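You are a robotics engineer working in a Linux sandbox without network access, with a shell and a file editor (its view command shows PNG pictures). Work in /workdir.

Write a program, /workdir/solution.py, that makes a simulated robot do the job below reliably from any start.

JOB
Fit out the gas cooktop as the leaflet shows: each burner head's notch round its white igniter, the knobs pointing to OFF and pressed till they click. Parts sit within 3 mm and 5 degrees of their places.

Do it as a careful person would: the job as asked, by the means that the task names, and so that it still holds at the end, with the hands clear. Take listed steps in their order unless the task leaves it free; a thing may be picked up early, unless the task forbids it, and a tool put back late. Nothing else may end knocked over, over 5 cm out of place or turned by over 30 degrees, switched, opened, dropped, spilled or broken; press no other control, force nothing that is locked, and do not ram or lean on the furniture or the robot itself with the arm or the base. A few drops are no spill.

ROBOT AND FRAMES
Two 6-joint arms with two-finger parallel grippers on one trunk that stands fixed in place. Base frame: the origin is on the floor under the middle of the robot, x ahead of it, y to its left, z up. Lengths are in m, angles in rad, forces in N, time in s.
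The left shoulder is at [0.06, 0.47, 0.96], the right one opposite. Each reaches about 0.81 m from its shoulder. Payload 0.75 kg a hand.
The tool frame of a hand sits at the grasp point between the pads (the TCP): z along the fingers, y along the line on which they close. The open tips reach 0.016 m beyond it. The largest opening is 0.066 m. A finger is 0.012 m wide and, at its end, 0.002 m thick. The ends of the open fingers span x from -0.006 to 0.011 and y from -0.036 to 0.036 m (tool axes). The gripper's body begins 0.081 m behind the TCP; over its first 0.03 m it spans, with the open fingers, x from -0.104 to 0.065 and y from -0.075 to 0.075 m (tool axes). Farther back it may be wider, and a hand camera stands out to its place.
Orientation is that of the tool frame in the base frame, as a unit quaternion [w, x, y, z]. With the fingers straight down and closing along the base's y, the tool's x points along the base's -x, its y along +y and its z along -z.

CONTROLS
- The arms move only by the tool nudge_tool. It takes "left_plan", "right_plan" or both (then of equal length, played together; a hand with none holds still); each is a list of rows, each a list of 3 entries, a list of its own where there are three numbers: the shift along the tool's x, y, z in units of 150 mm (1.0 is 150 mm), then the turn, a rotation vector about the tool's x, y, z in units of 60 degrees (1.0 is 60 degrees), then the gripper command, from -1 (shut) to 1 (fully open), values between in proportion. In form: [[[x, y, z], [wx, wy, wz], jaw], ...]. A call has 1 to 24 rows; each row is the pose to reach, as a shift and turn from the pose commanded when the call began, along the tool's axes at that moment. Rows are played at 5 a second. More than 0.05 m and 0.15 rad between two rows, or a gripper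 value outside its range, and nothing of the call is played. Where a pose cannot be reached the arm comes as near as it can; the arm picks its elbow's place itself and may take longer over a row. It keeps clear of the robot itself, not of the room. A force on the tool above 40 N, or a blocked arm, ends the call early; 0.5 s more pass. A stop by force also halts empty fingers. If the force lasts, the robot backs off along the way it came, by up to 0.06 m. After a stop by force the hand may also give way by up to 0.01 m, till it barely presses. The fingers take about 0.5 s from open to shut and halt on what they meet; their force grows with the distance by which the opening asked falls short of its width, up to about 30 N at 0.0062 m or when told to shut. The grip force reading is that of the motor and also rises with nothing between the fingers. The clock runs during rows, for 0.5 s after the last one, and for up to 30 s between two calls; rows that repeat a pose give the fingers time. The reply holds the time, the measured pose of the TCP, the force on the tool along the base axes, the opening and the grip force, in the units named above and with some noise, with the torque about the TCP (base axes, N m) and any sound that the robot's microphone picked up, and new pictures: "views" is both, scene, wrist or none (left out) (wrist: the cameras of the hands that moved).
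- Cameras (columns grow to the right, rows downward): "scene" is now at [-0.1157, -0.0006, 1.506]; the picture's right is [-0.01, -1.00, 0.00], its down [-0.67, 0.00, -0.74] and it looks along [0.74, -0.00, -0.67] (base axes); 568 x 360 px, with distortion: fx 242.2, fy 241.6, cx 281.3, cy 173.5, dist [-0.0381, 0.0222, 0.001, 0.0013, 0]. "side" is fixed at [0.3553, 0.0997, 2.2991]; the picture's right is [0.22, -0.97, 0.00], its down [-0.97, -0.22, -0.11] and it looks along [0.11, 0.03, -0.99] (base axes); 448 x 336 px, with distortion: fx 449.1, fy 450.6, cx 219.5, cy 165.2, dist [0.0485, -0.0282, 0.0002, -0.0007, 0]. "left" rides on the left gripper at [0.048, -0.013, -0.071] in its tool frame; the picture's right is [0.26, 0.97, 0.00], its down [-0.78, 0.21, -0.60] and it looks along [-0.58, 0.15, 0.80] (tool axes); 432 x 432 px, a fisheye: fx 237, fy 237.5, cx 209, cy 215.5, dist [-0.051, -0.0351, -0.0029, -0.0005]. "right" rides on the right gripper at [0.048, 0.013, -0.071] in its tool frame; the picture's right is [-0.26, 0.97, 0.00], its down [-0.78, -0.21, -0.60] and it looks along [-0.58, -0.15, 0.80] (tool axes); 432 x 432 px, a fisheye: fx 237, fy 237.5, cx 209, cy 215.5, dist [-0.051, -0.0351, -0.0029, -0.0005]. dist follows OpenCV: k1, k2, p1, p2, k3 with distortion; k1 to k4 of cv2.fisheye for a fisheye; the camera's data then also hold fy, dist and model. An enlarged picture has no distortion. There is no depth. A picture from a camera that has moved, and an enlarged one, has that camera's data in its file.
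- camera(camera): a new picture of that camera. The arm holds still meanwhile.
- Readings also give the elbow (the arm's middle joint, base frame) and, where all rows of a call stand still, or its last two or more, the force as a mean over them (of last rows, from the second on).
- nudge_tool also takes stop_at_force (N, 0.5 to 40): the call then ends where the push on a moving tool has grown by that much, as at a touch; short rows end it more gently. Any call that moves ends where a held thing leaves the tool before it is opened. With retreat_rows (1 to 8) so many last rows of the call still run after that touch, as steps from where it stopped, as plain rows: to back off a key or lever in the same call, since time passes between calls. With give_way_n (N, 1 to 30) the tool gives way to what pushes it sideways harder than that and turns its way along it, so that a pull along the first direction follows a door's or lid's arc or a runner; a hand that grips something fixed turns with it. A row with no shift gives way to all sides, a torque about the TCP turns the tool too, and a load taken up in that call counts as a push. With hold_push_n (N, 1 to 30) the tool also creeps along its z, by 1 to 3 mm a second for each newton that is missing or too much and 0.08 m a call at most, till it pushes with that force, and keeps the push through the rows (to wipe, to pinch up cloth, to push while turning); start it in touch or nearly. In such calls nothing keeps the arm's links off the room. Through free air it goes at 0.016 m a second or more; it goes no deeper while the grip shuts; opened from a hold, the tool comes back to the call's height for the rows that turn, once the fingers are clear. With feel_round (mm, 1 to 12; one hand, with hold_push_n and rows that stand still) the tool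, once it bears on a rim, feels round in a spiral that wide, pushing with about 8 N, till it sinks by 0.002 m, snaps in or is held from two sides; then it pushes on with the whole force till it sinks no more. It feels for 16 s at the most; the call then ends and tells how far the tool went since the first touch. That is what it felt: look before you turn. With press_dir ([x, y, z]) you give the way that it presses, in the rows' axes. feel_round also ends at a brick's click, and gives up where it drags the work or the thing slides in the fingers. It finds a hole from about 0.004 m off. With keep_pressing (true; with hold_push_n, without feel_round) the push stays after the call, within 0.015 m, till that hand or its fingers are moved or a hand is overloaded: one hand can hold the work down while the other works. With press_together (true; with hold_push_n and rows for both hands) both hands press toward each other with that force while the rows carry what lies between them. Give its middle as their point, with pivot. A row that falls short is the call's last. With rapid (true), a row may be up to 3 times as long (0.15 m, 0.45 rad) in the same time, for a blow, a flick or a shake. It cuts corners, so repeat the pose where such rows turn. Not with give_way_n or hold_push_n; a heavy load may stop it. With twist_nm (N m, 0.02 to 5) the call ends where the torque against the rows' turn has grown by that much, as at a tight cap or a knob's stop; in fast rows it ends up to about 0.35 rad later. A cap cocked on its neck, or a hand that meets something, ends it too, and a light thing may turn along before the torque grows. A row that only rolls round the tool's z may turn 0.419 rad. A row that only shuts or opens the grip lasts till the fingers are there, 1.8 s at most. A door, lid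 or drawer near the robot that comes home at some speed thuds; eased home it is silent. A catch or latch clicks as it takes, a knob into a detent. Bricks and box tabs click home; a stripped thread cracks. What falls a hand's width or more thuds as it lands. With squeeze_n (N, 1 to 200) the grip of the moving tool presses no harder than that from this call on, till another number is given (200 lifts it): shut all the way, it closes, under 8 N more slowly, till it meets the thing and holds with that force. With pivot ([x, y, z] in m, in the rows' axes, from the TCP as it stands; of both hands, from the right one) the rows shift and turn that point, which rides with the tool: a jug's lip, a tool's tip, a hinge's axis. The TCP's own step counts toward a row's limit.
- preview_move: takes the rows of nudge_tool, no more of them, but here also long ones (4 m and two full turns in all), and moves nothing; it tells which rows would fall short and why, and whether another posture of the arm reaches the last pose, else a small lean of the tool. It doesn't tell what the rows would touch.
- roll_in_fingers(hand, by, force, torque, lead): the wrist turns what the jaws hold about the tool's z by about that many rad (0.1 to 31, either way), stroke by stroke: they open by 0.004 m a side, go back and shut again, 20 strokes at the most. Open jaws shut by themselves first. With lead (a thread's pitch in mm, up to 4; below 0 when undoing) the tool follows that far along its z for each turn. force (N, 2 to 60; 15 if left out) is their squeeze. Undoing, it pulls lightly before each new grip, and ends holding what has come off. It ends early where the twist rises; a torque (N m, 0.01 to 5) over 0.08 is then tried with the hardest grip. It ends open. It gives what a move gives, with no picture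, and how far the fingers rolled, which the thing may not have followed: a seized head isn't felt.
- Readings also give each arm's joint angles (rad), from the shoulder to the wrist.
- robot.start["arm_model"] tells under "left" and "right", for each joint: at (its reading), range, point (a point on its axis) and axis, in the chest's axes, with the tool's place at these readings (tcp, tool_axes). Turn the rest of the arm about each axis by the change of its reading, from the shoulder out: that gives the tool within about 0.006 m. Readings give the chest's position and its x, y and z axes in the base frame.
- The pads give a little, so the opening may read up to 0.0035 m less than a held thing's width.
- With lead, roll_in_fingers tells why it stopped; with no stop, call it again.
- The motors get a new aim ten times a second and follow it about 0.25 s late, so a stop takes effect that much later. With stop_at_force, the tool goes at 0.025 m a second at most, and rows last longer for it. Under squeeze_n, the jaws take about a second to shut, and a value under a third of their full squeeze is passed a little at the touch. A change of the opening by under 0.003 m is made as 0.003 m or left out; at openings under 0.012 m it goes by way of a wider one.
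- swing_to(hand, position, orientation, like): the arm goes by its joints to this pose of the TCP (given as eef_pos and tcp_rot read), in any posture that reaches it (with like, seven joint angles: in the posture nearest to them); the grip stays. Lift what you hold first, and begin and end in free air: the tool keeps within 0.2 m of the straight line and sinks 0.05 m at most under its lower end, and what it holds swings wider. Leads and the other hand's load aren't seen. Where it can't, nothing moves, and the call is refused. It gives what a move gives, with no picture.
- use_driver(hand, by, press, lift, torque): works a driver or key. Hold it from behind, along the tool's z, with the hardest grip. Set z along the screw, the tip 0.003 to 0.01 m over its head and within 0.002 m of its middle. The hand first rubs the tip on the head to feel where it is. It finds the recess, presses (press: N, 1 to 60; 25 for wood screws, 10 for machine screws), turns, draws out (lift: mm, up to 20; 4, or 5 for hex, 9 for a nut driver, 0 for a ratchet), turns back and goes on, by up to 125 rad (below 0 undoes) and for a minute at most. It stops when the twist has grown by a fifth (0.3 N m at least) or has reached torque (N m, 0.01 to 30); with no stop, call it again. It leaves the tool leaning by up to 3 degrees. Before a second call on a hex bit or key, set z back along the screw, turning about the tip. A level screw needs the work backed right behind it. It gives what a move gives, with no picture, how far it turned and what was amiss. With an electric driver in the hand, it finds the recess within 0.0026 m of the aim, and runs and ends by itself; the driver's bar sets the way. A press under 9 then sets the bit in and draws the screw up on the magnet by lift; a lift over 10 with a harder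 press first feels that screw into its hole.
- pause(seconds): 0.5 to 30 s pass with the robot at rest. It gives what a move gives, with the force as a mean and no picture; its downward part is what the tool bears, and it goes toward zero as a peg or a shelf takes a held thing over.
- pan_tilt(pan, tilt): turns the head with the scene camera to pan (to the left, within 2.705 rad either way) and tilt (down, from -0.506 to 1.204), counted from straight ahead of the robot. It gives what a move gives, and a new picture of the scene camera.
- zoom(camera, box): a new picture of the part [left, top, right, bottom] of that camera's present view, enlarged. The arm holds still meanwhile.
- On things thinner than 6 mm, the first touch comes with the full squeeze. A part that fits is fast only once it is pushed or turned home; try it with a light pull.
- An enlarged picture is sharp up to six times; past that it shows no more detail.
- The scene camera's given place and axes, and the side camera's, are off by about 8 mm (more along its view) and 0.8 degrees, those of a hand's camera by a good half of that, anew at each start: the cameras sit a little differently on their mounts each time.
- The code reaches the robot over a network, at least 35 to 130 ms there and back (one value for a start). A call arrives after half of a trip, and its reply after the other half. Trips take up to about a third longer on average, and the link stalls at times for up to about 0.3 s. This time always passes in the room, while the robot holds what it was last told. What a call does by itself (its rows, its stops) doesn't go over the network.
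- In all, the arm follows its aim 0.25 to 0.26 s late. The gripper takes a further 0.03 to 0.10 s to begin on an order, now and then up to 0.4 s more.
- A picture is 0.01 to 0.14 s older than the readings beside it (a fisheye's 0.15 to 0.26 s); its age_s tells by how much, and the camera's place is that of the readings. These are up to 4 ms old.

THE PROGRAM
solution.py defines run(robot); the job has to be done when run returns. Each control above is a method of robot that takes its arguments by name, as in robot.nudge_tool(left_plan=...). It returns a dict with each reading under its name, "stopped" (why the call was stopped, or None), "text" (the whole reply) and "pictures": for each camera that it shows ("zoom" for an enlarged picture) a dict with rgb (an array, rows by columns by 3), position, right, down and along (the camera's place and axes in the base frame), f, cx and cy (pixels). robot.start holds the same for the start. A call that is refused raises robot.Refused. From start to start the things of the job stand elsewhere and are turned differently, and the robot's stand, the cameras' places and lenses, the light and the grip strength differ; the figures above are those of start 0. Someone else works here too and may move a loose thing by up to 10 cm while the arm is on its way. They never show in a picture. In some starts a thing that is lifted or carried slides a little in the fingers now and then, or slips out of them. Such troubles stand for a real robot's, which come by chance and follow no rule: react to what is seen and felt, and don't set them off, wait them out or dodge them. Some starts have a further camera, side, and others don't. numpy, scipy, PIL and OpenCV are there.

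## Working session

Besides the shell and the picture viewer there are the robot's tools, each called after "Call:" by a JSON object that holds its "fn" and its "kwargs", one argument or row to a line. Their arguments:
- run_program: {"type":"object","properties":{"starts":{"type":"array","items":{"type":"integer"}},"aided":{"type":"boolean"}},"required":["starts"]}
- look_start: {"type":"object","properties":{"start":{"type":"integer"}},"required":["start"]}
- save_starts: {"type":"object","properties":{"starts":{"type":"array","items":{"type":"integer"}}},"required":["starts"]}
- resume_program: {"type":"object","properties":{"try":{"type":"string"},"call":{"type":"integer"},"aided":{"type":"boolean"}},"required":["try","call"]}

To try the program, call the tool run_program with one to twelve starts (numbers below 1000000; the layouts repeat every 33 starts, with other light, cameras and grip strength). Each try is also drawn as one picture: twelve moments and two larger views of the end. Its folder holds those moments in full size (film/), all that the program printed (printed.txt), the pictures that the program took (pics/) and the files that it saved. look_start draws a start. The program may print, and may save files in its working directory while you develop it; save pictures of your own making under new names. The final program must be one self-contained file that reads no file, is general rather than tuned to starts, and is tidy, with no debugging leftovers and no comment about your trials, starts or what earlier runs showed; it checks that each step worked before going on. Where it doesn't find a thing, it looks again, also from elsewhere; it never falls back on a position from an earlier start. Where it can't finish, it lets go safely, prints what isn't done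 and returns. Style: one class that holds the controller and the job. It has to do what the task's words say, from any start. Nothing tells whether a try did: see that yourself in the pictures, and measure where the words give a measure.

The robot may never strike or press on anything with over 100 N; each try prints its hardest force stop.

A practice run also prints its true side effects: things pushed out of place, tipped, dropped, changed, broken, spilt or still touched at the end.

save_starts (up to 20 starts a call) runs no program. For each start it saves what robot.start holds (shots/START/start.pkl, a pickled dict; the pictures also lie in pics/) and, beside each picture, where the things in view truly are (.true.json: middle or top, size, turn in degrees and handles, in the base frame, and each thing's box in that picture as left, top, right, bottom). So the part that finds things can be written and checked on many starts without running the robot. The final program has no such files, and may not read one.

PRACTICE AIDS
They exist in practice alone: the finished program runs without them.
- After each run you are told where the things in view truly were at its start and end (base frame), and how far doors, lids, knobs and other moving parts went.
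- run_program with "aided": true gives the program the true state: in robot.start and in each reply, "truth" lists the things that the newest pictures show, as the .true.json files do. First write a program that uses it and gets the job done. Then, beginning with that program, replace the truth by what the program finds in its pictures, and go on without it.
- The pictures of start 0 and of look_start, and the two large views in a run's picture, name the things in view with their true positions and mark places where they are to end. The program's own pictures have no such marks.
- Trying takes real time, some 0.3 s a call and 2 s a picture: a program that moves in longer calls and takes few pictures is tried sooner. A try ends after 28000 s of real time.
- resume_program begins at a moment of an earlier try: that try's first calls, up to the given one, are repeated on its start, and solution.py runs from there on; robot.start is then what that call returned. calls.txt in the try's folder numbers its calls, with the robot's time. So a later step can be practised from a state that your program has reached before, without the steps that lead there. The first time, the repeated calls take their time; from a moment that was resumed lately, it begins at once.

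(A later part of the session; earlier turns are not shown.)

```bash
cd /workdir; cat src/f_plan.py src/h_job.py
```

```text
    # ------------------------------------------------------------ planning

    def goal_poses(self, part):
        """The poses in which a part is in its place."""
        return self.hob @ part.place @ turn('z', np.arange(0, 6.28, part.shape.period or 15 * DEG))

    def rate(self, hand, shape, poses, maps, wanted=slice(None), seating=False):
        """Cost of each hold on a part at each of the poses; infinite where the arm falls short or would touch."""
        tools = poses[:, None] @ shape.holds[wanted]
        q = inverse(hand, np.array([tools, shift(z=shape.clear + 0.02) @ tools]))
        room = joint_room(q).min(0)
        strain = shoulder_strain(hand, tools, poses[:, None], shape.weight)
        usable = (room > 0) & (strain < MAX_STRAIN) & (tools[..., 1, 3] - HAND * tools[..., 1, 2] > -0.47)
        fingers, body = hand_points(shape.opening)
        fingers = fingers[fingers[:, 2] < (0.01 if seating else 0.02)]
        at_fingers, at_body, to_spare = (self.clearance(heights, tools[usable], points)
                                         for heights, points in zip(maps, (fingers, body, fingers)))
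        cost = np.full(room.shape, np.inf)
        cost[usable] = (0.25 / (room[usable] + 0.06) + 0.6 * q[0][usable][:, 3] ** 2 + 0.05 * q[0][usable][:, 5] ** 2
                        + np.where((at_fingers > -0.0005) & (at_body > 0.008), 0, np.inf)
                        + 1.5 * (to_spare < -0.0005) + (at_body < 0.02) + 40 * np.maximum(strain[usable] - 0.9, 0))
        full = np.full((len(poses), len(shape.holds)), np.inf)
        full[:, wanted] = cost + shape.effort[wanted] / 2
        return full

    def maps_without(self, part, more=(), care=1.0):
        """Height maps with the margins that the fingers need, that the gripper's body needs and that is welcome."""
        return [self.height_map(care * margin, part, more=more) - 0.003 * (1 - care) for margin in (0.003, 0.01, 0.009)]

    def free_spots(self, part, heights, hands, briefly=True):
        """Poses in which a part can be put down, in groups that differ only in their turn; those that the hands
        reach best come first. Briefly, it may also lie on the cooktop's plate."""
        shape, plate = part.shape, self.hob[2, 3]
        spots = grid(np.arange(0.26, 0.85, 0.01), np.arange(-0.4, 0.8, 0.01))
        spots = spots[np.argsort(np.max([np.abs(distance_of(hand, spots) - 0.42) for hand in hands], 0))]
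        feet, groups = circle(0.7 * shape.radius / MM, 0, count=12)[:, :2], []
        footprint = grid(span(0.082, 0.0164), span(0.082, 0.0164), [0.0]) if shape is GRATE else shape.sole
        for spot in np.vstack([part.pose[:2, 3], spots]):
            if len(groups) == 30:
                break
            if any(norm(spot - group[0, :2, 3]) < 0.018 for group in groups):
                continue
            on_plate = (np.abs((inv(self.hob) @ np.r_[spot, 0, 1])[:2]) < [0.105, 0.2]).all()
            raised = on_plate and briefly and shape is not GRATE
            pose = flat(*spot, plate if raised else plate - PLATE * MM, yaw_of(part.pose))
            if raised or self.table.find_simplex(spot + feet).min() >= 0:
                poses = pose @ turn('z', np.arange(0, 360, 15) * DEG)
                poses = poses[self.clearance(heights, poses, footprint) > -0.001]
                groups += [poses] * (len(poses) > 0)
        return groups

    @staticmethod
    def cheapest(action, part, hand, shape, poses, costs):
        where, hold = np.unravel_index(np.argmin(costs), costs.shape)
        return Record(action=action, cost=costs[where, hold], part=part, hand=hand, index=hold, hold=shape.holds[hold],
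                      target=poses[where])

    def plan(self, part, keep_free=(), care=1.0):
        """The cheapest next move toward a part's place: right there, or to where it can be taken anew. With solids
        whose room is to be kept free, it is only set aside."""
        shape, goals, maps = part.shape, self.goal_poses(part), self.maps_without(part, care=care)
        take = {hand: self.rate(hand, shape, part.pose[None], maps)[0] for hand in HANDS}
        give = {hand: 1.5 * self.rate(hand, shape, goals, maps, seating=True) for hand in HANDS}
        if self.held:
            points = np.vstack(hand_points(shape.opening))
            rightmost = apply(part.pose @ shape.holds, points)[..., 1].min(1)
            apart = rightmost - apply(self.tool('right'), points)[:, 1].max()
            return self.cheapest(self.seat, part, 'left', shape, goals,
                                 take['left'] + give['left'] + np.where(apart > 0.008, 0, np.inf))
        moves = [self.cheapest(self.seat, part, hand, shape, goals, take[hand] + give[hand]) for hand in HANDS]
        askew = tilt_of(part.pose) > 6 * DEG
        if shape is GRATE:
            moves += self.grate_detours(part, take, give, maps)
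        elif keep_free:
            onward = give['left'].min(0) if np.isfinite(give['left']).any() else shape.effort
            moves = moves[:1] + self.stopovers(part, take, {'left': onward}, self.maps_without(part, keep_free), False)
            moves[0].cost = np.inf
        elif askew or min(move.cost for move in moves) > min(give[hand].min() for hand in HANDS) + 6:
            for move in moves:
                move.cost += 20 * askew
            moves += self.stopovers(part, take, {hand: give[hand].min(0) for hand in HANDS}, maps)
        move = min(moves, key=lambda move: move.cost)
        return self.plan(part, care=0.3) if np.isinf(move.cost) and care == 1 and not keep_free else move

    def stopovers(self, part, take, onward, maps, briefly=True):
        """Moves to free spots, given the cost of each hold where the part lies and at its place."""
        shape, moves = part.shape, []
        hands = {min(costs, key=lambda hand: costs[hand].min()) for costs in (take, onward)}
        for poses in self.free_spots(part, maps[2], hands, briefly):
            wanted = {hand: np.isfinite(np.minimum(take[hand], onward.get(hand, np.inf))) for hand in HANDS}
            there = {hand: self.rate(hand, shape, poses, maps, wanted[hand]) for hand in HANDS}
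            rest = np.min([(there[hand] + onward[hand]).min(1) for hand in onward], 0)[:, None]
            costs = {hand: 0.6 * (take[hand] + there[hand]) + rest + 3 for hand in HANDS}
            moves += [self.cheapest(self.put_down, part, hand, shape, poses, costs[hand]) for hand in HANDS]
        return moves

    def grate_detours(self, part, take, give, maps):
        """The right hand may pass a grate to the left one, and either may first slide it to where it can be lifted."""
        x, y, yaw = grid(np.arange(0.38, 0.53, 0.02), [-0.04, -0.02, 0.0, 0.02], np.arange(4) * np.pi / 2).T
        meetings = flat(x, y, self.hob[2, 3] + 0.055, yaw)
        toward_left = (meetings[:, None] @ GRATE.holds)[..., 1, 2]
        seating = np.where(toward_left < -0.69, give['left'].min(0), np.inf)
        answer = (self.rate('left', GRATE, meetings, maps) + seating).min(1)
        answer += 3 * (self.clearance(maps[0], meetings, GRATE.sole) < 0.045)
        answer += sum(2 * (self.table.find_simplex(np.c_[x - inside, y]) < 0) for inside in (0, 0.02, 0.04))
        offer = self.rate('right', GRATE, meetings, maps) + np.where(toward_left > 0.69, 20 + answer[:, None], np.inf)
        moves = [self.cheapest(self.pass_over, part, 'right', GRATE, meetings, take['right'] + offer)]
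        if part.pose[2, 3] < self.hob[2, 3] - 0.03:
            for hand, onward in zip(HANDS, (give['left'].min(0), offer.min(0))):
                length, angle = grid(np.arange(0, 0.16, 0.015), span(40, 10) * DEG).T
                way = np.outer(toward_shoulder(hand, part.pose[:3, 3]), length)
                poses, halfway = (shift(*way * share) @ part.pose @ turn('z', angle * share) for share in (1, 0.5))
                touching = np.minimum(*(self.clearance(maps[0], T, GRATE.sole) for T in (poses, halfway))) < -0.001
                rest = (self.rate(hand, GRATE, poses, maps) + onward).min(1)
                rest += 60 + 10 * length + 4 * angle ** 2 + 20 * touching
                costs = sum(self.rate(hand, FRAME_HANDLE, T, maps) for T in (poses, part.pose[None])) / 2
                moves.append(self.cheapest(self.slide, part, hand, FRAME_HANDLE, poses, costs + rest[:, None]))
        return moves

    def next_part(self):
        """The leaflet's first part that is not yet fitted; of a pair, the one whose place is nearer."""
        for pair in zip(self.parts[::2], self.parts[1::2]):
            left_over = [part for part in pair if not part.fitted]
            if left_over:
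                return min(left_over, key=lambda part: distance_of('left', (self.hob @ part.place)[:3, 3]))
        return None

    # ------------------------------------------------------------ sliding the cooktop

    def slid(self, point, way):
        """The cooktop's pose after a point of it has been drawn or pushed along a way; off centre, it turns too."""
        lever = np.cross(point - self.hob[:3, 3], way)[2] / norm(way) / 0.175
        share = 1 / (1 + lever ** 2)
        return nudged(self.hob, np.r_[share * way, 0, 0, share * norm(way) * lever / 0.175])

    def shortfall(self, part, hob):
        """By how much the cooktop stands too far off for a part. A stem has to be within reach before the heads
        cover the burners, and both have to be before the grates go on."""
        own, *stems = [distance_of('left', (hob @ other.place)[:3, 3]) for other in [part] + self.parts[-2:]]
        return max([own] + [min(stems) + 0.01] * part.shape.brass + stems * (part.shape is GRATE)) - part.shape.reach

    def plan_tow(self, part):
        """Where to take hold of the cooktop and which way to draw it: by the farthest stem within easy reach,
        else by the small burner while that is bare, else by the nearer stem at full stretch."""
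        far, near = sorted(self.hob @ shift(*np.transpose(STEMS) * MM), key=lambda T: -distance_of('left', T[:3, 3]))
        burner = self.hob @ shift(*np.array(BURNERS['small']) * MM)
        for place, handle, most, reach in ((far, STEM_HANDLE, 0.11, 0.705), (near, STEM_HANDLE, 0.045, 0.705),
                                           (burner, BURNER_HANDLE, 0.07, 0.705 * (not self.parts[3].fitted)),
                                           (near, STEM_HANDLE, 0.045, 0.74)):
            point = place[:3, 3]
            for way in np.outer(np.arange(0.012, most, 0.003), toward_shoulder('left', point)):
                if self.shortfall(part, self.slid(point, way)) < -0.006 - max(0, part.shape.reach - 0.71):
                    break
            costs = self.rate('left', handle, np.array([place, shift(*way) @ place]), self.maps_without(None)).sum(0)
            if distance_of('left', point) < reach and np.isfinite(costs.min()):
                return point, way, handle, inv(self.hob) @ place @ handle.holds[np.argmin(costs)]
        raise RuntimeError('the cooktop is out of reach')

    def tow(self, part):
        """Draws the cooktop near enough for a part, after setting aside what lies in its way."""
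        hand, (point, way, handle, hold) = 'left', self.plan_tow(part)
        swept = [(COOKTOP.solids, self.slid(point, share * way)) for share in (0.5, 1)]
        for other in self.parts:
            if other.pose is not None and not other.fitted and other.shape.radius < 0.05:
                if self.clearance(self.height_map(0.002, other, False, swept), other.pose, other.shape.sole) < -0.035:
                    move = self.plan(other, swept)
                    if np.isfinite(move.cost):
                        return self.carry_out(move)
        if not self.surveyed:
            return self.start_over()
        self.park('right')
        self.travel(hand, within_reach(hand, shift(z=0.045) @ self.hob @ hold), handle.opening)
        self.locate_hob(self.hand_view(hand))
        self.reviewed = False
        self.settle(hand, self.hob @ hold, finger_tips(handle.opening), 0.0015, 0.025)
        self.shut_on(hand, 'cooktop', handle.width, 200)
        self.glide(hand, way * (1 + 0.005 / norm(way)), 0.003)
        self.relax(hand)
        return self.start_over()

    def is_displaced(self):
        off = gap(self.hob, self.hob_home)
        return norm(off[:2]) > 0.042 and off[0] < -0.01

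    def push_back(self):
        """Pushes the cooktop by its near edge toward where it stood; near a corner, where it gives more easily."""
        hand, rim, pushes = 'left', COOKTOP.edges[:, :3], []
        azimuths = wrap(yaw_of(self.hob), np.pi) + np.arange(-40, 11, 10) * DEG
        for side, azimuth, lean, length in grid(span(0.21, 0.035), azimuths, np.array([12, 20, 32]) * DEG,
                                                np.arange(0.02, 0.14, 0.01)):
            point = (self.hob @ shift(-0.135 * np.sign(self.hob[0, 0]), side, -0.024))[:3, 3]
            direction = turn('z', azimuth)[:3, 0]
            start = shift(*point - 0.025 * direction) @ aim(azimuth, lean) @ shift(z=-0.016)
            after = self.slid(point, length * direction)
            off, beyond = gap(after, self.hob_home), (apply(after, rim).max(0) - apply(self.hob_home, rim).max(0))[0]
            central = abs(np.cross(point - self.hob[:3, 3], direction)[2]) < 0.14
            room = joint_room(inverse(hand, np.array([start, shift(*(length + 0.027) * direction) @ start]))).min()
            cost = norm(off[:2]) + 0.08 * abs(off[5]) + 3 * max(0, beyond + 0.005) + central - min(room, 0)
            cost += 0.02 * abs(azimuth - azimuth_of(hand, point)) + 0.02 * abs(lean - 20 * DEG)
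            pushes.append((cost, start, direction, length))
        _, start, direction, length = min(pushes, key=lambda push: push[0])
        self.park('right')
        self.travel(hand, shift(z=0.08) @ start, 0.0)
        self.glide(hand, np.array([0, 0, -0.08]), 0.01)
        self.glide(hand, (length + 0.027) * direction, 0.003)
        self.glide(hand, -0.03 * direction)
        self.start_over()

    # ------------------------------------------------------------ the job

    def still_holding(self):
        hand, width = self.held.hand, self.held.part.shape.width
        self.set_jaw(hand, 0.0)
        return self.opening(hand) > 0.5 * width

    def withdraw(self, hand):
        if not self.parked[hand]:
            if self.tool(hand)[2, 3] < TABLE + 0.2:
                self.set_jaw(hand, min(self.opening(hand) + 0.016, MAX_OPENING), squeeze_n=200)
                self.rise(hand, 0.06)
            try:
                self.swing_home(hand)
            except self.robot.Refused:
                self.park(hand)

    def let_go_of_all(self):
        """Puts down what is still in the fingers and takes both arms out of the way."""
        if self.held:
            hand, part, last = self.held.hand, self.held.part, self.load_pose()
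            self.withdraw(HANDS[hand == 'left'])
            if self.still_holding():
                self.get_rid()
            else:
                self.held, part.pose, part.last = None, None, last
        for hand in HANDS:
            self.withdraw(hand)

    def start_over(self):
        self.let_go_of_all()
        self.survey()
        self.surveyed = True

    def advance(self):
        """Makes the next move; tells whether there was one to make."""
        part = self.next_part()
        if self.hob_home is None:
            self.calibrate()
        elif part is None and self.pushes < 5 and self.is_displaced():
            self.pushes += 1
            self.push_back()
        elif part is not None and part.pose is None:
            self.look_for(part)
        elif not self.reviewed:
            self.review()
        elif part is None:
            return False
        elif not self.held and self.shortfall(part, self.hob) > 0:
            self.tow(part)
        else:
            self.carry_out(self.plan(part))
        return True

    def work(self):
        """Makes move after move, with a fresh look at everything after each setback; then clears the hands."""
        setbacks, unsure = [], True
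        for _ in range(MAX_MOVES):
            try:
                if unsure:
                    self.start_over()
                unsure = False
                if not self.advance():
                    break
            except self.troubles as trouble:
                print('Setback:', trouble)
                setbacks.append((str(trouble), sum(part.fitted for part in self.parts)))
                unsure = True
                if len(setbacks) == MAX_SETBACKS or setbacks.count(setbacks[-1]) == 4:
                    break
        for _ in range(3):
            try:
                self.let_go_of_all()
                break
            except self.troubles as trouble:
                print('Setback:', trouble)
        left_over = [part.shape.name for part in self.parts if not part.fitted]
        print('Not fitted: ' + ', '.join(left_over) if left_over else 'The cooktop is fitted out.')


def run(robot):
    CooktopFitter(robot).work()
```

```bash
cd /workdir; cat src/g_handle.py
```

```text
    # ------------------------------------------------------------ handling

    def refresh(self, hand, part, wide):
        """Finds a loose part with the hand's camera and notes its pose; tells how far that has changed."""
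        before, askew = part.pose, bool(self.held) or tilt_of(part.pose) > 1.5 * DEG
        fit = self.locate_part(self.hand_view(hand), part, before, wide, askew)
        if fit.support < SEEN:
            self.doubt(part)
            raise RuntimeError(f'the {part.shape.name} is not where it was')
        part.pose = fit.pose if askew else flat(*fit.pose[:3, 3], yaw_of(fit.pose))
        if not part.shape.period:
            part.pose = part.pose @ turn('z', yaw_of(inv(part.pose) @ before))
        return gap(part.pose, before)

    def grasp(self, move):
        """Shuts the fingers on the part; gives up before touching it if it lies otherwise than was planned for."""
        hand, part, shape = move.hand, move.part, move.part.shape
        tips = finger_tips(shape.opening)
        depth = shape.height - apply(move.hold, tips)[:, 2].min() + 0.008
        if not self.held:
            self.park(HANDS[hand == 'left'])
        self.travel(hand, within_reach(hand, shift(z=depth + 0.03) @ part.pose @ move.hold), shape.opening)
        goal = min(self.goal_poses(part), key=lambda T: norm(gap(T, part.pose)))
        if norm(gap(goal, part.pose)[:3]) < 0.012 and shape is not KNOB:
            if self.inspect(hand, part, inv(self.hob) @ goal):
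                return False
            move.hold = shift(z=0.002 * shape.name.endswith('cap')) @ move.hold
        change = self.refresh(hand, part, 0.012)
        if norm(change[:3]) > 0.009 or norm(change[3:]) > 8 * DEG:
            return False
        self.settle(hand, shift(z=depth) @ part.pose @ move.hold, tips, 0.002)
        self.refresh(hand, part, 0.0045)
        self.reviewed = False
        self.settle(hand, part.pose @ move.hold, tips, 0.0012, depth)
        self.shut_on(hand, shape.name, shape.width, shape.squeeze)
        return True

    def shut_on(self, hand, name, width, squeeze):
        self.set_jaw(hand, 0.0, squeeze_n=squeeze)
        if not -0.005 < self.opening(hand) - width < 0.004:
            raise RuntimeError(f'the fingers missed the {name}')

    def release(self, hand, opening):
        self.set_jaw(hand, opening, squeeze_n=200)
        self.rise(hand, 0.035)
        self.set_jaw(hand, opening)

    def lift(self, move):
        """Takes up the grasped part, from where it lies or from the other hand."""
        hand, part, giver = move.hand, move.part, self.held
        grip = inv(self.tool(hand)) @ part.pose
        grip[1, 3] = inv(move.hold)[1, 3]
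        if giver:
            self.set_jaw(giver.hand, part.shape.opening)
        self.held = Record(part=part, hand=hand, grip=grip, index=move.index)
        if giver:
            self.set_jaw(hand, 0.0)
            self.release(giver.hand, part.shape.opening)
            self.park(giver.hand)
        else:
            self.draw_out(hand, part)
            self.rise(hand, 0.02 + (part.shape.clear if part.pose[2, 3] > self.hob[2, 3] - 0.01 else 0))
        self.look_at_load()

    def draw_out(self, hand, part):
        """Draws a part that lies under the plate's edge or under a grate's bar into the open."""
        ways = grid(span(0.06, 0.004), span(0.06, 0.004))
        heights = self.height_map(0.004, part, False)
        covered = self.clearance(heights, shift(*ways.T) @ part.pose, part.shape.sole) < -0.03
        way = ways[np.argmin(norm(ways, axis=1) + covered)]
        if norm(way) > 0.002:
            self.glide(hand, np.r_[way, 0.003])

    def hanging_grip(self):
        """The grip at its worst: a grate may swing down about the pads until its frame lies against the fingers."""
        if self.held.part.shape is not GRATE:
            return self.held.grip
        hold, pad = GRATE.holds[self.held.index], shift(0.003, 0, 0.011)
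        return pad @ turn('y', 77 * DEG - np.arccos(-hold[2, 2])) @ inv(pad) @ inv(hold)

    def load_pose(self):
        return self.tool(self.held.hand) @ self.held.grip

    def look_at_load(self, with_hob=False):
        view = self.hand_view(self.held.hand)
        if self.locate_held(view).support < SEEN:
            raise RuntimeError(f'the {self.held.part.shape.name} does not show in the fingers')
        if with_hob:
            self.locate_hob(view)

    def carry(self, target):
        """Takes the held part, no higher than needed, round the shoulder to the target pose or above it."""
        hand, shape = self.held.hand, self.held.part.shape
        start, end = self.tool(hand), target @ inv(self.held.grip)
        heights, with_leaflet = self.height_map(0.012, leaflet=False), self.height_map(0.012)
        points = np.vstack([apply(self.held.grip, shape.sole), *hand_points(shape.width),
                            apply(self.hanging_grip(), shape.sole) + 0.008 * end[2, :3]])
        share, steps = np.linspace(0, 1, 25), np.abs(np.arange(25)[:, None] - np.arange(25))
        polar = np.array([(azimuth_of(hand, T[:3, 3]), distance_of(hand, T[:3, 3])) for T in (start, end)])
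        azimuth, distance = (polar[0] + (polar[1] - polar[0]) * share[:, None]).T
        turned = wrap(yaw_of(target) - yaw_of(self.load_pose()))
        options = []
        for angle, bow in grid([turned, turned - np.sign(turned) * 2 * np.pi], [0, 0.03, 0.07, -0.04]):
            path = turn('z', angle * (share - 1)) @ end
            out = distance - bow * np.sin(np.pi * share)
            path[:, :2, 3] = SHOULDER[hand][:2] + out[:, None] * np.c_[np.cos(azimuth), np.sin(azimuth)]
            needed = end[2, 3] + 0.012 - self.clearance(heights, path, points)
            needed[0], needed[-1] = start[2, 3], max(end[2, 3], needed[-1] * (shape is GRATE))
            path[:, 2, 3] = (needed - 0.008 * np.maximum(steps - 2, 0)).max(1)
            path = within_reach(hand, path)
            q, strain = inverse(hand, path), shoulder_strain(hand, path, path @ self.held.grip, shape.weight).max()
            cost = (np.abs(np.diff(q, axis=0)).max(1) ** 2).sum() + 5 * path[:, 2, 3].mean()
            cost += 5 * max(0, 0.05 - joint_room(q[1:-1]).min()) + 20 * max(0, strain - MAX_STRAIN)
            options.append((cost + 0.05 * (self.clearance(with_leaflet, path, points) < 0).sum(), path))
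        path = min(options, key=lambda option: option[0])[1]
        length = max(norm(np.diff(path[:, :3, 3], axis=0), axis=1).sum() / 0.025, abs(turned) / 0.12)
        path = path[np.unique(np.linspace(0, 24, int(length) + 2).round().astype(int))]
        self.play(hand, [path[0], *path, path[-1], path[-1]])

    def hover(self, target, height, tolerance):
        """Settles the held part so far above a pose."""
        shape, grip = self.held.part.shape, self.held.grip
        self.settle(self.held.hand, shift(z=height) @ target @ inv(grip), apply(grip, shape.pegs), tolerance)

    def lower(self, target, beyond):
        """Takes the held part straight down, so far past the height of the target pose."""
        return self.glide(self.held.hand, np.array([0, 0, target[2, 3] - self.load_pose()[2, 3] - beyond]), 0.004)

    def let_go(self):
        hand, part = self.held.hand, self.held.part
        self.relax(hand)
        self.held, part.pose = None, self.load_pose()
        self.release(hand, part.shape.opening)

    def can_bring(self, target):
        """Whether the arm can put the part into that pose as it now sits in the fingers."""
        tool = target @ inv(self.held.grip)
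        return joint_room(inverse(self.held.hand, tool)) > -0.06 and tool[2, 2] < -np.cos(60 * DEG)

    def lay_down(self, target):
        """If the part has swung by more than the arm can make up for, it is set on its low edge and rolled level."""
        hand, part, first = self.held.hand, self.held.part, target
        level = inv(part.shape.holds[self.held.index])
        if not self.can_bring(target):
            swung = target @ inv(level) @ self.held.grip
            feet = apply(swung, part.shape.bottom)
            low = feet[:, 2] < feet[:, 2].min() + 0.002
            first = shift(*(apply(target, part.shape.bottom) - feet)[low].mean(0)) @ swung
        self.carry(shift(z=0.025) @ first)
        if first is target:
            self.hover(target, 0.012, 0.002)
        self.lower(first, 0.001)
        if first is not target:
            self.glide(hand, gap(target @ inv(level), self.tool(hand))[:3])
            self.held.grip = level
        self.let_go()
        part.pose = target

    def get_rid(self):
        """Lays the held part on a free spot nearby, or else on whatever is under it."""
        hand, part = self.held.hand, self.held.part
        if self.locate_held(self.hand_view(hand)).support < SEEN:
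            self.held.grip = self.hanging_grip()
        self.rise(hand, 0.03)
        maps, part.pose = self.maps_without(part), self.load_pose()
        for margin in (0.03, 0.018, 0.009):
            poses = np.vstack(self.free_spots(part, self.height_map(margin), [hand]) or [np.zeros((0, 4, 4))])
            costs = self.rate(hand, part.shape, poses, maps, [self.held.index]).min(1)
            if np.isfinite(costs).any():
                return self.lay_down(poses[np.argmin(costs + 10 * norm(poses[:, :2, 3] - part.pose[:2, 3], axis=1))])
        self.glide(hand, np.array([0, 0, -self.clearance(maps[0], part.pose, part.shape.bottom)]), 0.004)
        return self.let_go()

    def put_down(self, move):
        self.lift(move)
        self.lay_down(move.target)

    def pass_over(self, move):
        """Holds a grate out to the left hand, which takes it by the opposite prong."""
        self.lift(move)
        self.carry(move.target)
        self.set_jaw(move.hand, 0.0)
        self.look_at_load()
        move.part.pose = self.load_pose()

    def slide(self, move):
        """Slides a grate along the table."""
        hand, part = move.hand, move.part
        way, hold = gap(move.target, part.pose), inv(part.pose) @ self.target[hand]
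        self.play(hand, [nudged(part.pose, way * share) @ hold for share in np.linspace(0, 1, 18)])
        self.relax(hand)
        there = self.tool(hand) @ inv(hold)
        part.pose = flat(*there[:2, 3], part.pose[2, 3], yaw_of(there))
        self.release(hand, part.shape.opening)
        self.refresh(hand, part, 0.012)

    def press_home(self, hand):
        """Presses straight down, harder and harder, until the knob clicks."""
        self.heading[hand] = np.array([0.0, 1, 0, 0, 0, 0])
        for push in np.arange(0.2, 2.1, 0.2):
            reply = self.play(hand, [self.target[hand]] * 2, push=push)
            if reply.get('heard') == 'snap' or reply[hand + '_wrist_force'][2] > 32:
                break
        return reply.get('heard') == 'snap'

    def height_over(self, goal):
        return self.load_pose()[2, 3] - (self.hob @ goal)[2, 3]

    def insert(self, goal, aside):
        """Lowers the held part into its pose on the cooktop; tells whether it went in."""
        hand, shape = self.held.hand, self.held.part.shape
        if not self.can_bring(self.hob @ goal):
            raise RuntimeError(f'the {shape.name} has swung in the fingers')
        self.hover(self.hob @ goal, shape.clear + 0.01, 0.002)
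        self.look_at_load(True)
        outward = self.target[hand][:3, 2] * [1, 1, 0]
        outward = outward / norm(outward) if shape is RING else -toward_shoulder(hand, self.target[hand][:3, 3])
        self.hover(shift(*outward * (aside - 0.003 * (shape is RING))) @ self.hob @ goal, shape.depth + 0.004, 0.0007)
        if shape is KNOB:
            self.lower(self.hob @ goal, 0.006 - shape.depth)
            if self.height_over(goal) > shape.depth - 0.002:
                return False
        reply = self.lower(self.hob @ goal, 0.001)
        if shape is RING:
            self.glide(hand, 0.005 * outward, 0.002)
        if shape is KNOB:
            return self.height_over(goal) < 0.008 and (reply.get('heard') == 'snap' or self.press_home(hand))
        if shape.slack < self.height_over(goal) < 0.0065:
            self.glide(hand, np.array([0, 0, -0.003]))
        return self.height_over(goal) < shape.slack

    def seat(self, move):
        self.lift(move)
        hand, part, shape = move.hand, move.part, move.part.shape
        goal = inv(self.hob) @ move.target
        self.carry(shift(z=shape.clear + 0.015) @ move.target)
        for attempt, aside in enumerate((0, -0.0015, 0.001, 0, -0.001, 0.002)):
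            if attempt:
                self.relax(hand)
                self.rise(hand, shape.clear + 0.012)
                self.set_jaw(hand, 0.0)
            self.look_at_load(True)
            home = self.insert(goal, aside)
            if home:
                break
        if shape is KNOB and not home:
            raise RuntimeError('the knob does not go on its stem')
        self.let_go()
        if home:
            self.inspect(hand, part, goal)

    def inspect(self, hand, part, goal, turn_limit=3.5 * DEG):
        """Notes where the hand's camera shows the part, and tells whether that is its pose on the cooktop.
        A head has some play, and its cap goes where the head is."""
        view = self.hand_view(hand)
        hob = self.locate_hob(view)
        fit = self.locate_part(view, part, hob @ goal, 0.009, True)
        if fit.support < SEEN:
            part.pose, part.last, part.fitted = None, self.pose_of(part), False
            raise RuntimeError(f'the {part.shape.name} does not show in its place')
        error = untwist(inv(hob @ goal) @ fit.pose)
        lifted = error[2] + part.shape.radius * norm(error[3:5])
        part.fitted = norm(error[:2]) < 0.0028 and lifted < 0.003 and abs(error[5]) < turn_limit
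        part.pose = goal if part.fitted else self.hob @ inv(hob) @ fit.pose
        for head, cap in zip(self.parts[2:4], self.parts[4:6]):
            if head is part and part.fitted:
                cap.place[:2, 3] = (inv(hob) @ fit.pose)[:2, 3]
        return part.fitted

    def review(self):
        """Inspects the uppermost part on each burner and stem anew, in doubt twice; what has been knocked has to be
        done again."""
        known = [part for part in self.parts if part.pose is not None]
        spots = np.array([self.pose_of(part)[:2, 3] for part in known])
        for index, part in enumerate(known):
            if part.fitted and (norm(spots[index + 1:] - spots[index], axis=1) > 0.03).all():
                goal = part.pose
                for distance, aside in ((0.05, 0), (0.03, 0.035)):
                    top = shift(y=aside) @ self.hob @ goal @ shift(z=part.shape.height)
                    if self.inspect(self.look_down(top[:3, 3], distance), part, goal, 10 * DEG):
                        break
        self.reviewed = True

    def carry_out(self, move):
        self.surveyed = False
        if np.isinf(move.cost):
            if not self.held:
                self.doubt(move.part)
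                self.look_for(move.part)
            raise RuntimeError(f'the {move.part.shape.name} is out of reach')
        if self.grasp(move):
            move.action(move)
            self.reviewed = self.next_part() is not None
```

```bash
cd /workdir; ls runs/045_start54 | head -30; ls runs/045_start54 | wc -l; awk '/MARK 526/,/MARK 691/' runs/045_start54/log.txt | cut -c1-220 | head -120
```

```text
calls.txt
film
film.png
fit_0063.png
fit_0065.png
fit_0069.png
fit_0072.png
fit_0074.png
fit_0082.png
fit_0084.png
fit_0086.png
fit_0092.png
fit_0102.png
fit_0104.png
fit_0108.png
fit_0124.png
fit_0139.png
fit_0142.png
fit_0144.png
fit_0148.png
fit_0151.png
fit_0153.png
fit_0165.png
fit_0169.png
fit_0171.png
fit_0175.png
fit_0177.png
fit_0179.png
fit_0186.png
fit_0190.png
308
=== MARK 526  t 874.6 cpu 71
PLAN 8 bezel left lean 24 cost 9.8 seat [416.7 -47.5 740.6] [630.8 149.7 786.6]
528  part bezel [1.2 0.6 0.3 | -0.0 0.0 0.0] sup 0.63 71
529    miss [-2.6  2.  -3.8] F [-7.9, 16.4, 4.3]
530    miss [ 2.2 -0.3  3.3] F [1.9, -1.3, 3.1]
531  part bezel [-0.2 -0.2 -0.4 | -0.1 0.1 0.0] sup 0.71 80
532    miss [ 2.3 -2.3  1.7] F [-2.3, 4.4, 2.7]
533    miss [-2.   1.1 -0.9] F [-8.2, 16.1, 3.7]
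534    miss [-1.2  0.6 -0.4] F [-8.2, 15.5, 4.6]
537  held [0.3 -0.2 -0.7 | 0.0 0.8 -0.0] sup 0.69 67 tilt 0.9 op 0.0472
537 LIFTED grip vs plan [-0.2 -0.2 -1.5 | 0.2 0.9 0.2]
539  held [-0.0 0.1 0.0 | -0.2 0.3 0.4] sup 0.83 82 tilt 0.3 op 0.0472
539  hob [-1.1 -0.3 0.1 | 0.0 -0.0 -0.0] sup 0.81 120
540    miss [-1.  -2.4 -3.3] F [-0.8, 0.5, 2.2]
541    miss [-2.3  2.8 -2.8] F [-13.2, 7.3, 2.1]
542    miss [3.1 0.3 3.4] F [1.6, 0.6, 3.8]
543    miss [ 1.1 -0.4  0.3] F [1.1, -0.4, 3.4]
544  held [-0.0 0.0 0.4 | -0.0 -0.8 0.0] sup 0.84 83 tilt 0.9 op 0.0468
544  hob [0.4 -0.5 -0.3 | 0.0 -0.0 -0.0] sup 0.77 106
545    miss [-1.   0.8  2. ] F [-7.4, 6.4, 5.3]
546    miss [ 0.7 -1.6  1.8] F [-3.3, 3.1, 5.6]
547    miss [ 1.3  1.7 -1. ] F [2.4, 0.0, 4.0]
548    miss [-0.5  2.   0.8] F [-12.2, 9.5, 6.2]
549    miss [ 1.  -1.4  0.4] F [1.9, -0.9, 4.8]
550    miss [ 1.5  0.7 -1.4] F [-0.1, 1.1, 4.9]
551    miss [ 0.6  0.6 -0.8] F [1.7, -0.2, 5.3]
552  lower [0.6 0.6 8.2 | -0.1 0.0 -0.1] -> [3.2 -0.1 5.8 | -0.5 -0.6 0.1] F [-10.0, 7.7, 8.1]
553 INSERT bezel False [4.0 0.1 5.0 | -0.5 -0.8 0.2] TRUE (-4.6 1.5 5.0 tilt 10 yaw 0)
554  relax [-3.7, 3.6, 9.0] -> [-2.2, 0.8, -0.3] [0.2 -0.3 0.0 | -0.0 -0.1 0.0]
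557  held [1.6 -0.1 -2.2 | -0.4 12.0 0.9] sup 0.98 91 tilt 11.0 op 0.0468
557  hob [-0.2 0.0 0.2 | 0.0 -0.1 -0.0] sup 0.75 102
558    miss [-0.8  0.3 -2.7] F [-0.8, 2.0, 4.1]
559  held [-0.4 0.1 0.8 | -0.1 0.0 0.2] sup 0.90 83 tilt 0.4 op 0.0468
559  hob [0.0 0.1 0.3 | 0.0 0.1 0.1] sup 0.69 93
560    miss [2.9 1.2 7.6] F [-6.9, 6.9, 8.6]
561    miss [2.6 2.1 7.3] F [-6.0, 6.6, 10.1]
562    miss [4.1 1.5 6.8] F [-5.6, 6.7, 12.0]
563    miss [4.7 2.5 6.3] F [-3.1, 5.3, 13.6]
564    miss [3.9 2.9 6. ] F [0.1, 4.4, 12.5]
565    miss [3.1 4.1 6.7] F [-2.5, 6.9, 15.2]
566    miss [3.8 3.3 7. ] F [1.6, 5.5, 14.8]
567    miss [2.7 2.6 6.9] F [0.1, 8.5, 16.9]
568    miss [3.3 2.  6.4] F [-3.5, 10.4, 19.3]
569    miss [3.7 1.6 6.1] F [-3.4, 11.9, 19.9]
570  lower [2.4 2.3 15.1 | -0.0 -0.1 0.5] -> [8.6 -1.7 11.6 | -1.4 -1.3 0.7] F [-9.2, 13.3, 22.9]
570 INSERT bezel False [8.8 -0.3 11.6 | -1.2 -1.5 0.7] TRUE (-8.0 3.8 11.0 tilt 1 yaw 0)
571  relax [-9.2, 13.3, 22.9] -> [-0.5, 0.9, 0.5] [0.4 -0.5 0.1 | -0.1 -0.1 -0.0]
574  held [1.2 0.1 -0.7 | 0.1 1.8 -0.4] sup 0.75 70 tilt 1.8 op 0.0461
574  hob [0.1 -0.1 -0.1 | 0.0 -0.0 0.1] sup 0.78 59
575    miss [-1.3 -2.7 -0.5] F [1.4, -0.5, 4.2]
576    miss [ 0.9  1.7 -1.1] F [-0.8, 1.8, 4.1]
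577  held [0.1 -0.0 -0.2 | -0.0 0.1 0.0] sup 0.83 77 tilt 0.3 op 0.0461
577  hob [0.1 -0.2 0.1 | 0.0 -0.0 -0.1] sup 0.77 89
578    miss [ 2.5 -1.1  8. ] F [-5.0, 4.4, 8.3]
579    miss [ 4.  -0.3  7.2] F [-1.9, 3.4, 9.1]
580    miss [2.2 3.3 6.6] F [-2.8, 3.6, 11.1]
581    miss [3.1 1.3 6.8] F [-1.5, 3.6, 11.8]
582    miss [3.9 3.  5.8] F [-3.7, 6.8, 14.7]
583    miss [3.1 4.4 6.4] F [-3.5, 7.4, 16.1]
584    miss [5.1 2.8 4.3] F [-2.0, 9.3, 15.7]
585    miss [4.6 3.7 4.8] F [-0.9, 7.5, 16.8]
586    miss [3.1 4.4 6.1] F [-3.1, 10.6, 17.7]
587    miss [3.7 3.4 5.4] F [-3.3, 10.9, 18.9]
588  lower [4.6 2.9 14.4 | -0.1 -0.2 0.2] -> [9.0 0.4 11.7 | -1.4 -0.8 1.0] F [-10.2, 13.8, 26.7]
588 INSERT bezel False [8.9 1.8 11.7 | -1.3 -1.0 1.0] TRUE (-8.7 1.9 12.0 tilt 1 yaw 0)
589  relax [-10.2, 13.8, 26.7] -> [9.0, -8.4, -1.5] [-0.4 -0.1 -0.0 | -0.4 -0.2 0.1]
592  held [0.3 -0.0 -0.4 | 0.0 1.5 -0.2] sup 0.81 75 tilt 1.9 op 0.0457
592  hob [0.3 0.0 0.1 | 0.1 -0.1 0.1] sup 0.79 56
593    miss [-0.4  1.1 -2.7] F [0.2, -0.2, 3.7]
594  held [0.1 0.0 -0.1 | -0.0 0.1 0.1] sup 0.84 78 tilt 0.3 op 0.0457
594  hob [-0.3 0.4 0.1 | 0.1 0.0 0.1] sup 0.72 88
595    miss [3.9 1.1 8.1] F [-6.5, 7.3, 10.1]
596    miss [3.2 2.5 8.2] F [0.2, 2.6, 9.7]
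597    miss [3.2 3.3 8. ] F [-5.4, 7.6, 13.1]
598    miss [4.2 2.2 7.2] F [0.4, 4.4, 11.8]
599    miss [2.8 3.2 8. ] F [-2.6, 7.0, 13.8]
600    miss [4.  2.1 7.8] F [-3.4, 8.0, 15.5]
601    miss [3.7 1.6 7.9] F [-1.8, 6.0, 15.8]
602    miss [2.1 3.2 8.5] F [-3.7, 8.5, 18.2]
603    miss [3.8 2.1 7.9] F [0.0, 8.0, 18.0]
604    miss [4.2 1.4 7.1] F [0.0, 7.5, 18.6]
605  lower [4.2 1.4 16.1 | -0.5 -0.1 0.4] -> [8.5 -0.7 13.6 | -1.4 -0.8 1.3] F [-8.6, 12.9, 28.6]
605 INSERT bezel False [8.5 0.7 13.6 | -1.3 -1.0 1.3] TRUE (-8.3 2.9 13.0 tilt 1 yaw 0)
606  relax [-8.6, 12.9, 28.6] -> [8.8, -7.0, 0.5] [-0.5 0.1 0.1 | -0.5 -0.1 0.3]
609  held [-0.1 0.2 0.1 | -0.0 1.2 0.1] sup 0.76 70 tilt 1.4 op 0.0457
609  hob [0.2 -0.2 0.1 | 0.0 -0.0 0.1] sup 0.73 52
610    miss [-0.4  1.3 -2.7] F [0.5, -0.7, 3.6]
611  held [0.1 -0.0 -0.2 | 0.0 0.3 -0.0] sup 0.90 80 tilt 0.4 op 0.0457
611  hob [-0.0 -0.4 -0.9 | -0.0 -0.0 -0.2] sup 0.77 88
612    miss [ 5.4 -0.4  9.4] F [1.0, 1.6, 10.1]
613    miss [ 2.3  3.5 10.4] F [-6.5, 6.0, 11.4]
614    miss [3.8 2.3 9.7] F [-3.4, 6.2, 13.2]
615    miss [ 3.2  2.6 10. ] F [-5.2, 6.6, 13.8]
616    miss [3.8 2.4 9.7] F [-4.6, 7.6, 15.8]
617    miss [3.9 2.3 9.5] F [0.8, 5.8, 16.0]
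618    miss [4.  2.4 9.5] F [-4.0, 9.2, 17.4]
619    miss [ 2.7  3.  10.1] F [-3.6, 10.6, 18.0]
620    miss [4.2 2.  9.4] F [-4.7, 10.8, 18.7]
621    miss [3.4 1.8 9.9] F [-5.0, 10.7, 19.8]
622  lower [2.5 2.3 18.9 | -0.2 -0.4 0.2] -> [8.3 -1.1 16.4 | -1.7 -1.8 0.4] F [-7.0, 14.2, 29.5]
622 INSERT bezel False [8.3 0.3 16.4 | -1.4 -2.0 0.4] TRUE (-7.1 3.5 16.0 tilt 3 yaw 0)
623  relax [-7.0, 14.2, 29.5] -> [7.7, -5.5, -2.8] [0.1 -0.1 0.0 | -0.2 -0.1 0.2]
626  held [-0.0 -0.0 0.0 | 0.0 -0.1 -0.0] sup 0.84 76 tilt 3.2 op 0.0457
626  hob [-0.1 0.6 -0.2 | 0.1 -0.0 0.1] sup 0.76 43
627    miss [-1.7  1.6 -3.8] F [-0.9, 1.1, 3.7]
628    miss [-1.7  2.  -3.8] F [-4.3, 4.0, 4.4]
629    miss [-2.7  0.6 -3.9] F [-8.8, 7.1, 2.7]
630    miss [ 2.3 -3.   3.1] F [2.1, -0.3, 3.7]
631    miss [0.2 1.5 1.1] F [1.2, -0.6, 3.6]
632  held [-0.0 0.0 -0.0 | -0.0 -0.1 0.0] sup 0.83 75 tilt 0.1 op 0.0457
632  hob [-0.0 -0.5 -0.4 | -0.0 0.0 -0.1] sup 0.75 81
633    miss [ 3.7 -2.5  9.6] F [-0.9, 1.1, 9.0]
634    miss [1.9 2.4 9.1] F [-6.1, 6.6, 11.0]
635    miss [3.6 3.9 7.5] F [-1.5, 4.5, 11.1]
636    miss [3.1 4.3 7.8] F [-5.1, 6.7, 13.2]
637    miss [4.9 3.4 7. ] F [-4.2, 8.3, 14.3]
638    miss [3.7 3.2 8. ] F [-3.8, 8.2, 16.3]
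639    miss [4.1 2.6 7.6] F [-0.8, 8.1, 16.9]
640    miss [4.6 2.  7.8] F [2.1, 5.4, 16.3]
641    miss [3.6 2.8 8. ] F [-3.6, 11.3, 18.6]
```

```bash
cd /workdir; cat dev/t_harness.py; cat dev/t_b.py; cat dev/off.py
```

```text
import pickle, time, os, sys, traceback
np.set_printoptions(precision=1, suppress=True, linewidth=200)
LOG=open('log.txt','w',buffering=1)
def log(*a): print(*a,file=LOG)
SHAPES={s.name:s for s,_ in STEPS}
def fmt(v): return '[%s | %s]'%(' '.join('%.1f'%x for x in v[:3]*1e3),' '.join('%.1f'%x for x in v[3:]/DEG))
class Dev(CooktopFitter):
    n=0; npic=0; truth=None
    def call(s,control,**kw):
        r=CooktopFitter.call(s,control,**kw); s.n+=1
        if r.get('truth'):
            s.truth=r['truth']
            for t in s.truth:
                if t['name']=='gas cooktop': s.known={'hob':t}
        if r.get('stopped'): log(s.n,'STOP',r['stopped'])
        extra=[l for l in r.get('text','').split('\n') if l and 'joints allow' not in l and not l.startswith(('left_','right_','clock','chest','head pan','truth'))]
        if extra and control not in('camera','zoom','pan_tilt'): log(s.n,'TEXT',' / '.join(extra)[:300])
        return r
    def state(s):
        d=dict(vars(s)); d.pop('robot'); d.pop('troubles'); d['reading']={k:v for k,v in s.reading.items() if k!='pictures'}
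        d['parts']=[dict(vars(p),shape=p.shape.name) for p in s.parts]; d['held']=s.held and dict(vars(s.held),part=[i for i,p in enumerate(s.parts) if p is s.held.part][0])
        return d
    def restore(s,d):
        s.surveyed=False; vars(s).update(d); s.leaflet=d['leaflet'] if 'leaflet' in d else flat(*s.hob[:3,3],0); s.parts=[Record(**dict(p,shape=SHAPES[p['shape']])) for p in d['parts']]
        for p in s.parts: vars(p).setdefault('last',None)
        if not isinstance(s.table,Delaunay) and s.table is not None: s.table=Delaunay(grid(*s.table.T))
        s.held=d['held'] and Record(**dict(d['held'],part=s.parts[d['held']['part']]))
    def mark(s,name=''):
        pickle.dump(s.state(),open(f'state_{s.n}.pkl','wb')); log('=== MARK',s.n,name,'t',s.reading['clock'],'cpu',round(time.process_time()))
    def resume(s):
        if s.robot.start['clock']<1: return False
        import glob
        st=s.robot.start; key=lambda r: np.r_[r['left_eef_pos'],r['right_eef_pos'],r['left_joint angles'],r['right_joint angles'],r['clock']*1e-3]
        fs=sorted(glob.glob('/workdir/runs/*/state_*.pkl'),reverse=True); log('start',st['clock'],st['left_eef_pos'],len(fs),os.getcwd())
        ds=[pickle.load(open(f,'rb')) for f in fs]; e=[norm(key(d['reading'])-key(st)) for d in ds]; i=int(np.argmin(e))
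        s.restore(ds[i]); s.target=ds[i].get('target',{h:s.tool(h) for h in HANDS}); s.n=int(fs[i].split('_')[-1][:-4]); log('resumed',fs[i],e[i]); return True
    def hand_view(s,hand,picture=None,reading=None):
        if picture is None:
            picture=s.call('camera',camera=hand)['pictures'][hand]
            pickle.dump((hand,picture,s.state()),open(f'view_{s.n}.pkl','wb'))
        v=CooktopFitter.hand_view(s,hand,picture,reading); v.rgb=picture['rgb']; v.n=s.n; v.im=np.array(v.rgb,np.uint8).copy(); return v
    def draw(s,v,shape,T,col,E=None):
        E=visible_edges(v,shape,T) if E is None else E
        for u in project(v,apply(T,E[:,:3])): cv2.circle(v.im,(int(u[0]*16),int(u[1]*16)),9,col,-1,cv2.LINE_AA,4)
        cv2.imwrite(f'fit_{v.n:04d}.png',v.im[...,::-1])
    def locate_hob(s,v):
        H=s.hob; T=CooktopFitter.locate_hob(s,v); f=track(v,lambda T:s.hob_edges(v,T),T,T,[1e-4]*6,(2,)); log(s.n,' hob',fmt(untwist(inv(H)@T)),'sup %.2f %d'%(f.support,f.count)); s.draw(v,COOKTOP,T,(0,255,0),s.hob_edges(v,T)); return T
    def locate_part(s,v,part,expected,*a,**k):
        f=CooktopFitter.locate_part(s,v,part,expected,*a,**k); s.error=untwist(inv(expected)@f.pose); log(s.n,' part',part.shape.name,fmt(gap(f.pose,expected)),'sup %.2f %d'%(f.support,f.count)); s.draw(v,part.shape,f.pose,(255,0,255)); return f
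    def locate_held(s,v):
        g=s.held.grip; f=CooktopFitter.locate_held(s,v); log(s.n,' held',fmt(gap(inv(v.tool)@f.pose,g)),'sup %.2f %d'%(f.support,f.count),'tilt %.1f'%(tilt_of(f.pose)/DEG),'op',s.opening(s.held.hand)); s.draw(v,s.held.part.shape,f.pose,(255,0,255)); return f
    def miss(s,hand,T,points):
        e=CooktopFitter.miss(s,hand,T,points); log(s.n,'   miss',e[np.argmax(norm(e,axis=1))]*1e3,'F',s.reading[hand+'_wrist_force']); return e
    def scene_view(s):
        v=CooktopFitter.scene_view(s); pickle.dump((v,s.state()),open(f'scene_{s.n}.pkl','wb')); return v

    def rel(s,goal,tag=''):
        f=s.look_at_load(True); hand=s.held.hand
        log(s.n,'  >>',tag,'part vs goal',fmt(gap(s.tool(hand)@s.held.grip,s.hob@goal)),'cmd-read',fmt(gap(s.command[hand],s.read_pose(hand))),'F',s.reading[hand+'_wrist_force'])
    def zoomat(s,h,point,half,name):
        v=CooktopFitter.hand_view(s,h); u=project(v,point); box=[int(u[0]-half),int(u[1]-half),int(u[0]+half),int(u[1]+half)]
        r=s.call('zoom',camera=h,box=box); p=r['pictures']['zoom']; cv2.imwrite(name+'.png',np.array(p['rgb'])[...,::-1])
        base=camera_pose(s.call('camera',camera=h)['pictures'][h]); pose=v.pose@inv(base)@camera_pose(p)
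        pickle.dump((p,pose,s.state()),open(name+'.pkl','wb'))

    known={}
    def true_error(s,part):
        """Truth: the part against its place, in the cooktop's axes."""
        if not s.truth: return None
        hob=s.known.get('hob'); name=part.shape.name
        ts=[t for t in s.truth if name in t['name'] and not (name=='knob' and 'bezel' in t['name'])]
        if not ts or not hob: return None
        H=flat(*hob['centre'][:2],0.786,(hob['yaw']+90)*DEG); G=H@part.place
        t=min(ts,key=lambda t:norm(np.array(t['centre'])-G[:3,3])); e=(np.array(t['centre'])-G[:3,3]-[0,0,t['size'][2]/2])@H[:3,:3]
        dy=wrap((t['yaw']-hob['yaw'])*DEG,part.shape.period)/DEG if part.shape.period else 0
        return '(%.1f %.1f %.1f tilt %s yaw %.0f)'%(*(e*1e3),t['tilt'],dy)
    def carry_out(s,b):
        log('PLAN',[i for i,p in enumerate(s.parts) if p is b.part][0],b.part.shape.name,b.hand,'lean %.0f cost %.1f'%(np.arccos(-b.hold[2,2])/DEG,b.cost),b.action.__name__,b.part.pose[:3,3]*1e3,b.target[:3,3]*1e3); CooktopFitter.carry_out(s,b)
    def plan_tow(s,p):
        r=CooktopFitter.plan_tow(s,p); log('PLAN tow',r[0]*1e3,r[1]*1e3); return r
    def survey(s):
        H=s.hob; CooktopFitter.survey(s); log(s.n,'SURVEY',H is not None and fmt(gap(s.hob,H)),'missing',[p.shape.name for p in s.parts if p.pose is None])
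    def lift(s,m):
        CooktopFitter.lift(s,m); log(s.n,'LIFTED grip vs plan',fmt(gap(s.held.grip,inv(m.hold))))
    def inspect(s,hand,part,goal,*a):
        e=CooktopFitter.inspect(s,hand,part,goal,*a); log(s.n,'INSPECT',part.shape.name,'ok' if e else 'BAD',fmt(s.error),'TRUE',s.true_error(part)); return e
    def insert(s,goal,aside):
        e=CooktopFitter.insert(s,goal,aside); log(s.n,'INSERT',s.held.part.shape.name,e,fmt(untwist(inv(s.hob@goal)@s.load_pose())),'TRUE',s.true_error(s.held.part)); return e
    def lower(s,target,beyond):
        h=s.held.hand; a=gap(s.tool(h)@s.held.grip,target); r=CooktopFitter.lower(s,target,beyond)
        log(s.n,' lower',fmt(a),'->',fmt(gap(s.tool(h)@s.held.grip,target)),'F',r[h+'_wrist_force']); return r
    def play(s,hand,poses,*a,**k):
        r=CooktopFitter.play(s,hand,poses,*a,**k)
        if k.get('push'): log(s.n,'  push %.1f'%k['push'],fmt(gap(s.tool(hand),s.target[hand])),'F',r[hand+'_wrist_force'],r.get('heard'))
        return r
    def relax(s,h):
        a=s.tool(h); F=s.reading[h+'_wrist_force']; CooktopFitter.relax(s,h); log(s.n,' relax',F,'->',s.reading[h+'_wrist_force'],fmt(gap(s.tool(h),a)))

    def advance(s):
        r=CooktopFitter.advance(s); s.mark(); return r
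    skip=False
    def start_over(s):
        if s.skip: s.skip=False; return
        CooktopFitter.start_over(s); s.mark('over')
    def assign(s,fits,parts):
        CooktopFitter.assign(s,fits,parts)
        if s.hob_home is not None:
            for p in parts: log(s.n,'FOUND',p.shape.name,p.pose is not None and (p.pose[:3,3]*1e3,round(tilt_of(p.pose)/DEG)),[(round(f.score,2),*(f.pose[:3,3]*1e3).round().astype(int).tolist()) for f in sorted(fits,key=lambda f:-f.score) if f.shape is p.shape][:4],'TRUE',[(t['centre'],t['tilt']) for t in s.truth or [] if p.shape.name in t['name']])
NOTES=[]; _print=print
def print(*a,**k):
    if k: return _print(*a,**k)
    log('PRINT',*a); NOTES.append(' '.join(map(str,a)).replace('Setback: ','')[:60])
    if sys.exc_info()[0] is ValueError: traceback.print_exc(file=LOG)
def run(robot):
    s=Dev(robot)
    try:
        s.skip=s.resume() and not s.held; s.reviewed=not s.held; s.work()
        s.scene_view(); log('END',[s.true_error(p) for p in s.parts])
    except Exception as e: traceback.print_exc(file=LOG); NOTES.append('EXC '+repr(e)[:80])
    _print(NOTES)
import sys,glob,json,time,pickle,os,PIL.Image as I
src=''.join(open(f).read() for f in sorted(glob.glob('/workdir/src/*.py')))
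exec(src)
np.set_printoptions(precision=2, suppress=True, linewidth=200)
SHAPES={s.name:s for s,_ in STEPS}
def fmt(v): return '[%s | %s]'%(' '.join('%.1f'%x for x in v[:3]*1e3),' '.join('%.1f'%x for x in v[3:]/DEG))
def mk(d):
    if d.get("hob") is None: d=dict(d,leaflet=None)
    c=CooktopFitter.__new__(CooktopFitter); vars(c).update(d); c.parts=[Record(**{'last':None,**p,'shape':SHAPES[p['shape']]}) for p in d['parts']]; vars(c).setdefault('decoys',[])
    c.leaflet=d['leaflet'] if 'leaflet' in d else flat(*c.hob[:3,3],0)
    c.held=d['held'] and Record(**dict(d['held'],part=c.parts[d['held']['part']])); return c
def loadview(path):
    hand,pic,d=pickle.load(open(path,'rb')); c=mk(d); v=c.hand_view(hand,pic); v.rgb=np.array(pic['rgb'],np.uint8); v.hand=hand; v.truth=d['reading'].get('truth'); return c,v
def show(ims,cols,name='m'):
    h=max(i.shape[0] for i in ims); w=max(i.shape[1] for i in ims); W=np.zeros((h*((len(ims)+cols-1)//cols),w*cols,3),np.uint8)
    for k,i in enumerate(ims): W[k//cols*h:k//cols*h+i.shape[0],k%cols*w:k%cols*w+i.shape[1]]=i if i.ndim==3 else i[...,None]
    I.fromarray(W).save(f'/workdir/pics/{name}.png')
def crop(v,centre,half,k,layers=(),gamma=0.7):
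    x0,y0=int(centre[0]-half),int(centre[1]-half)
    im=cv2.warpAffine(v.rgb,np.array([[k,0,-x0*k],[0,k,-y0*k]],float),(int(2*half*k),)*2,flags=cv2.INTER_CUBIC)
    im=(255*(im/255.)**gamma).astype(np.uint8)
    for P,col in layers:
        for u in (project(v,P)-[x0,y0])*k: cv2.circle(im,(int(u[0]*16),int(u[1]*16)),14,col,-1,cv2.LINE_AA,4)
    return im
```

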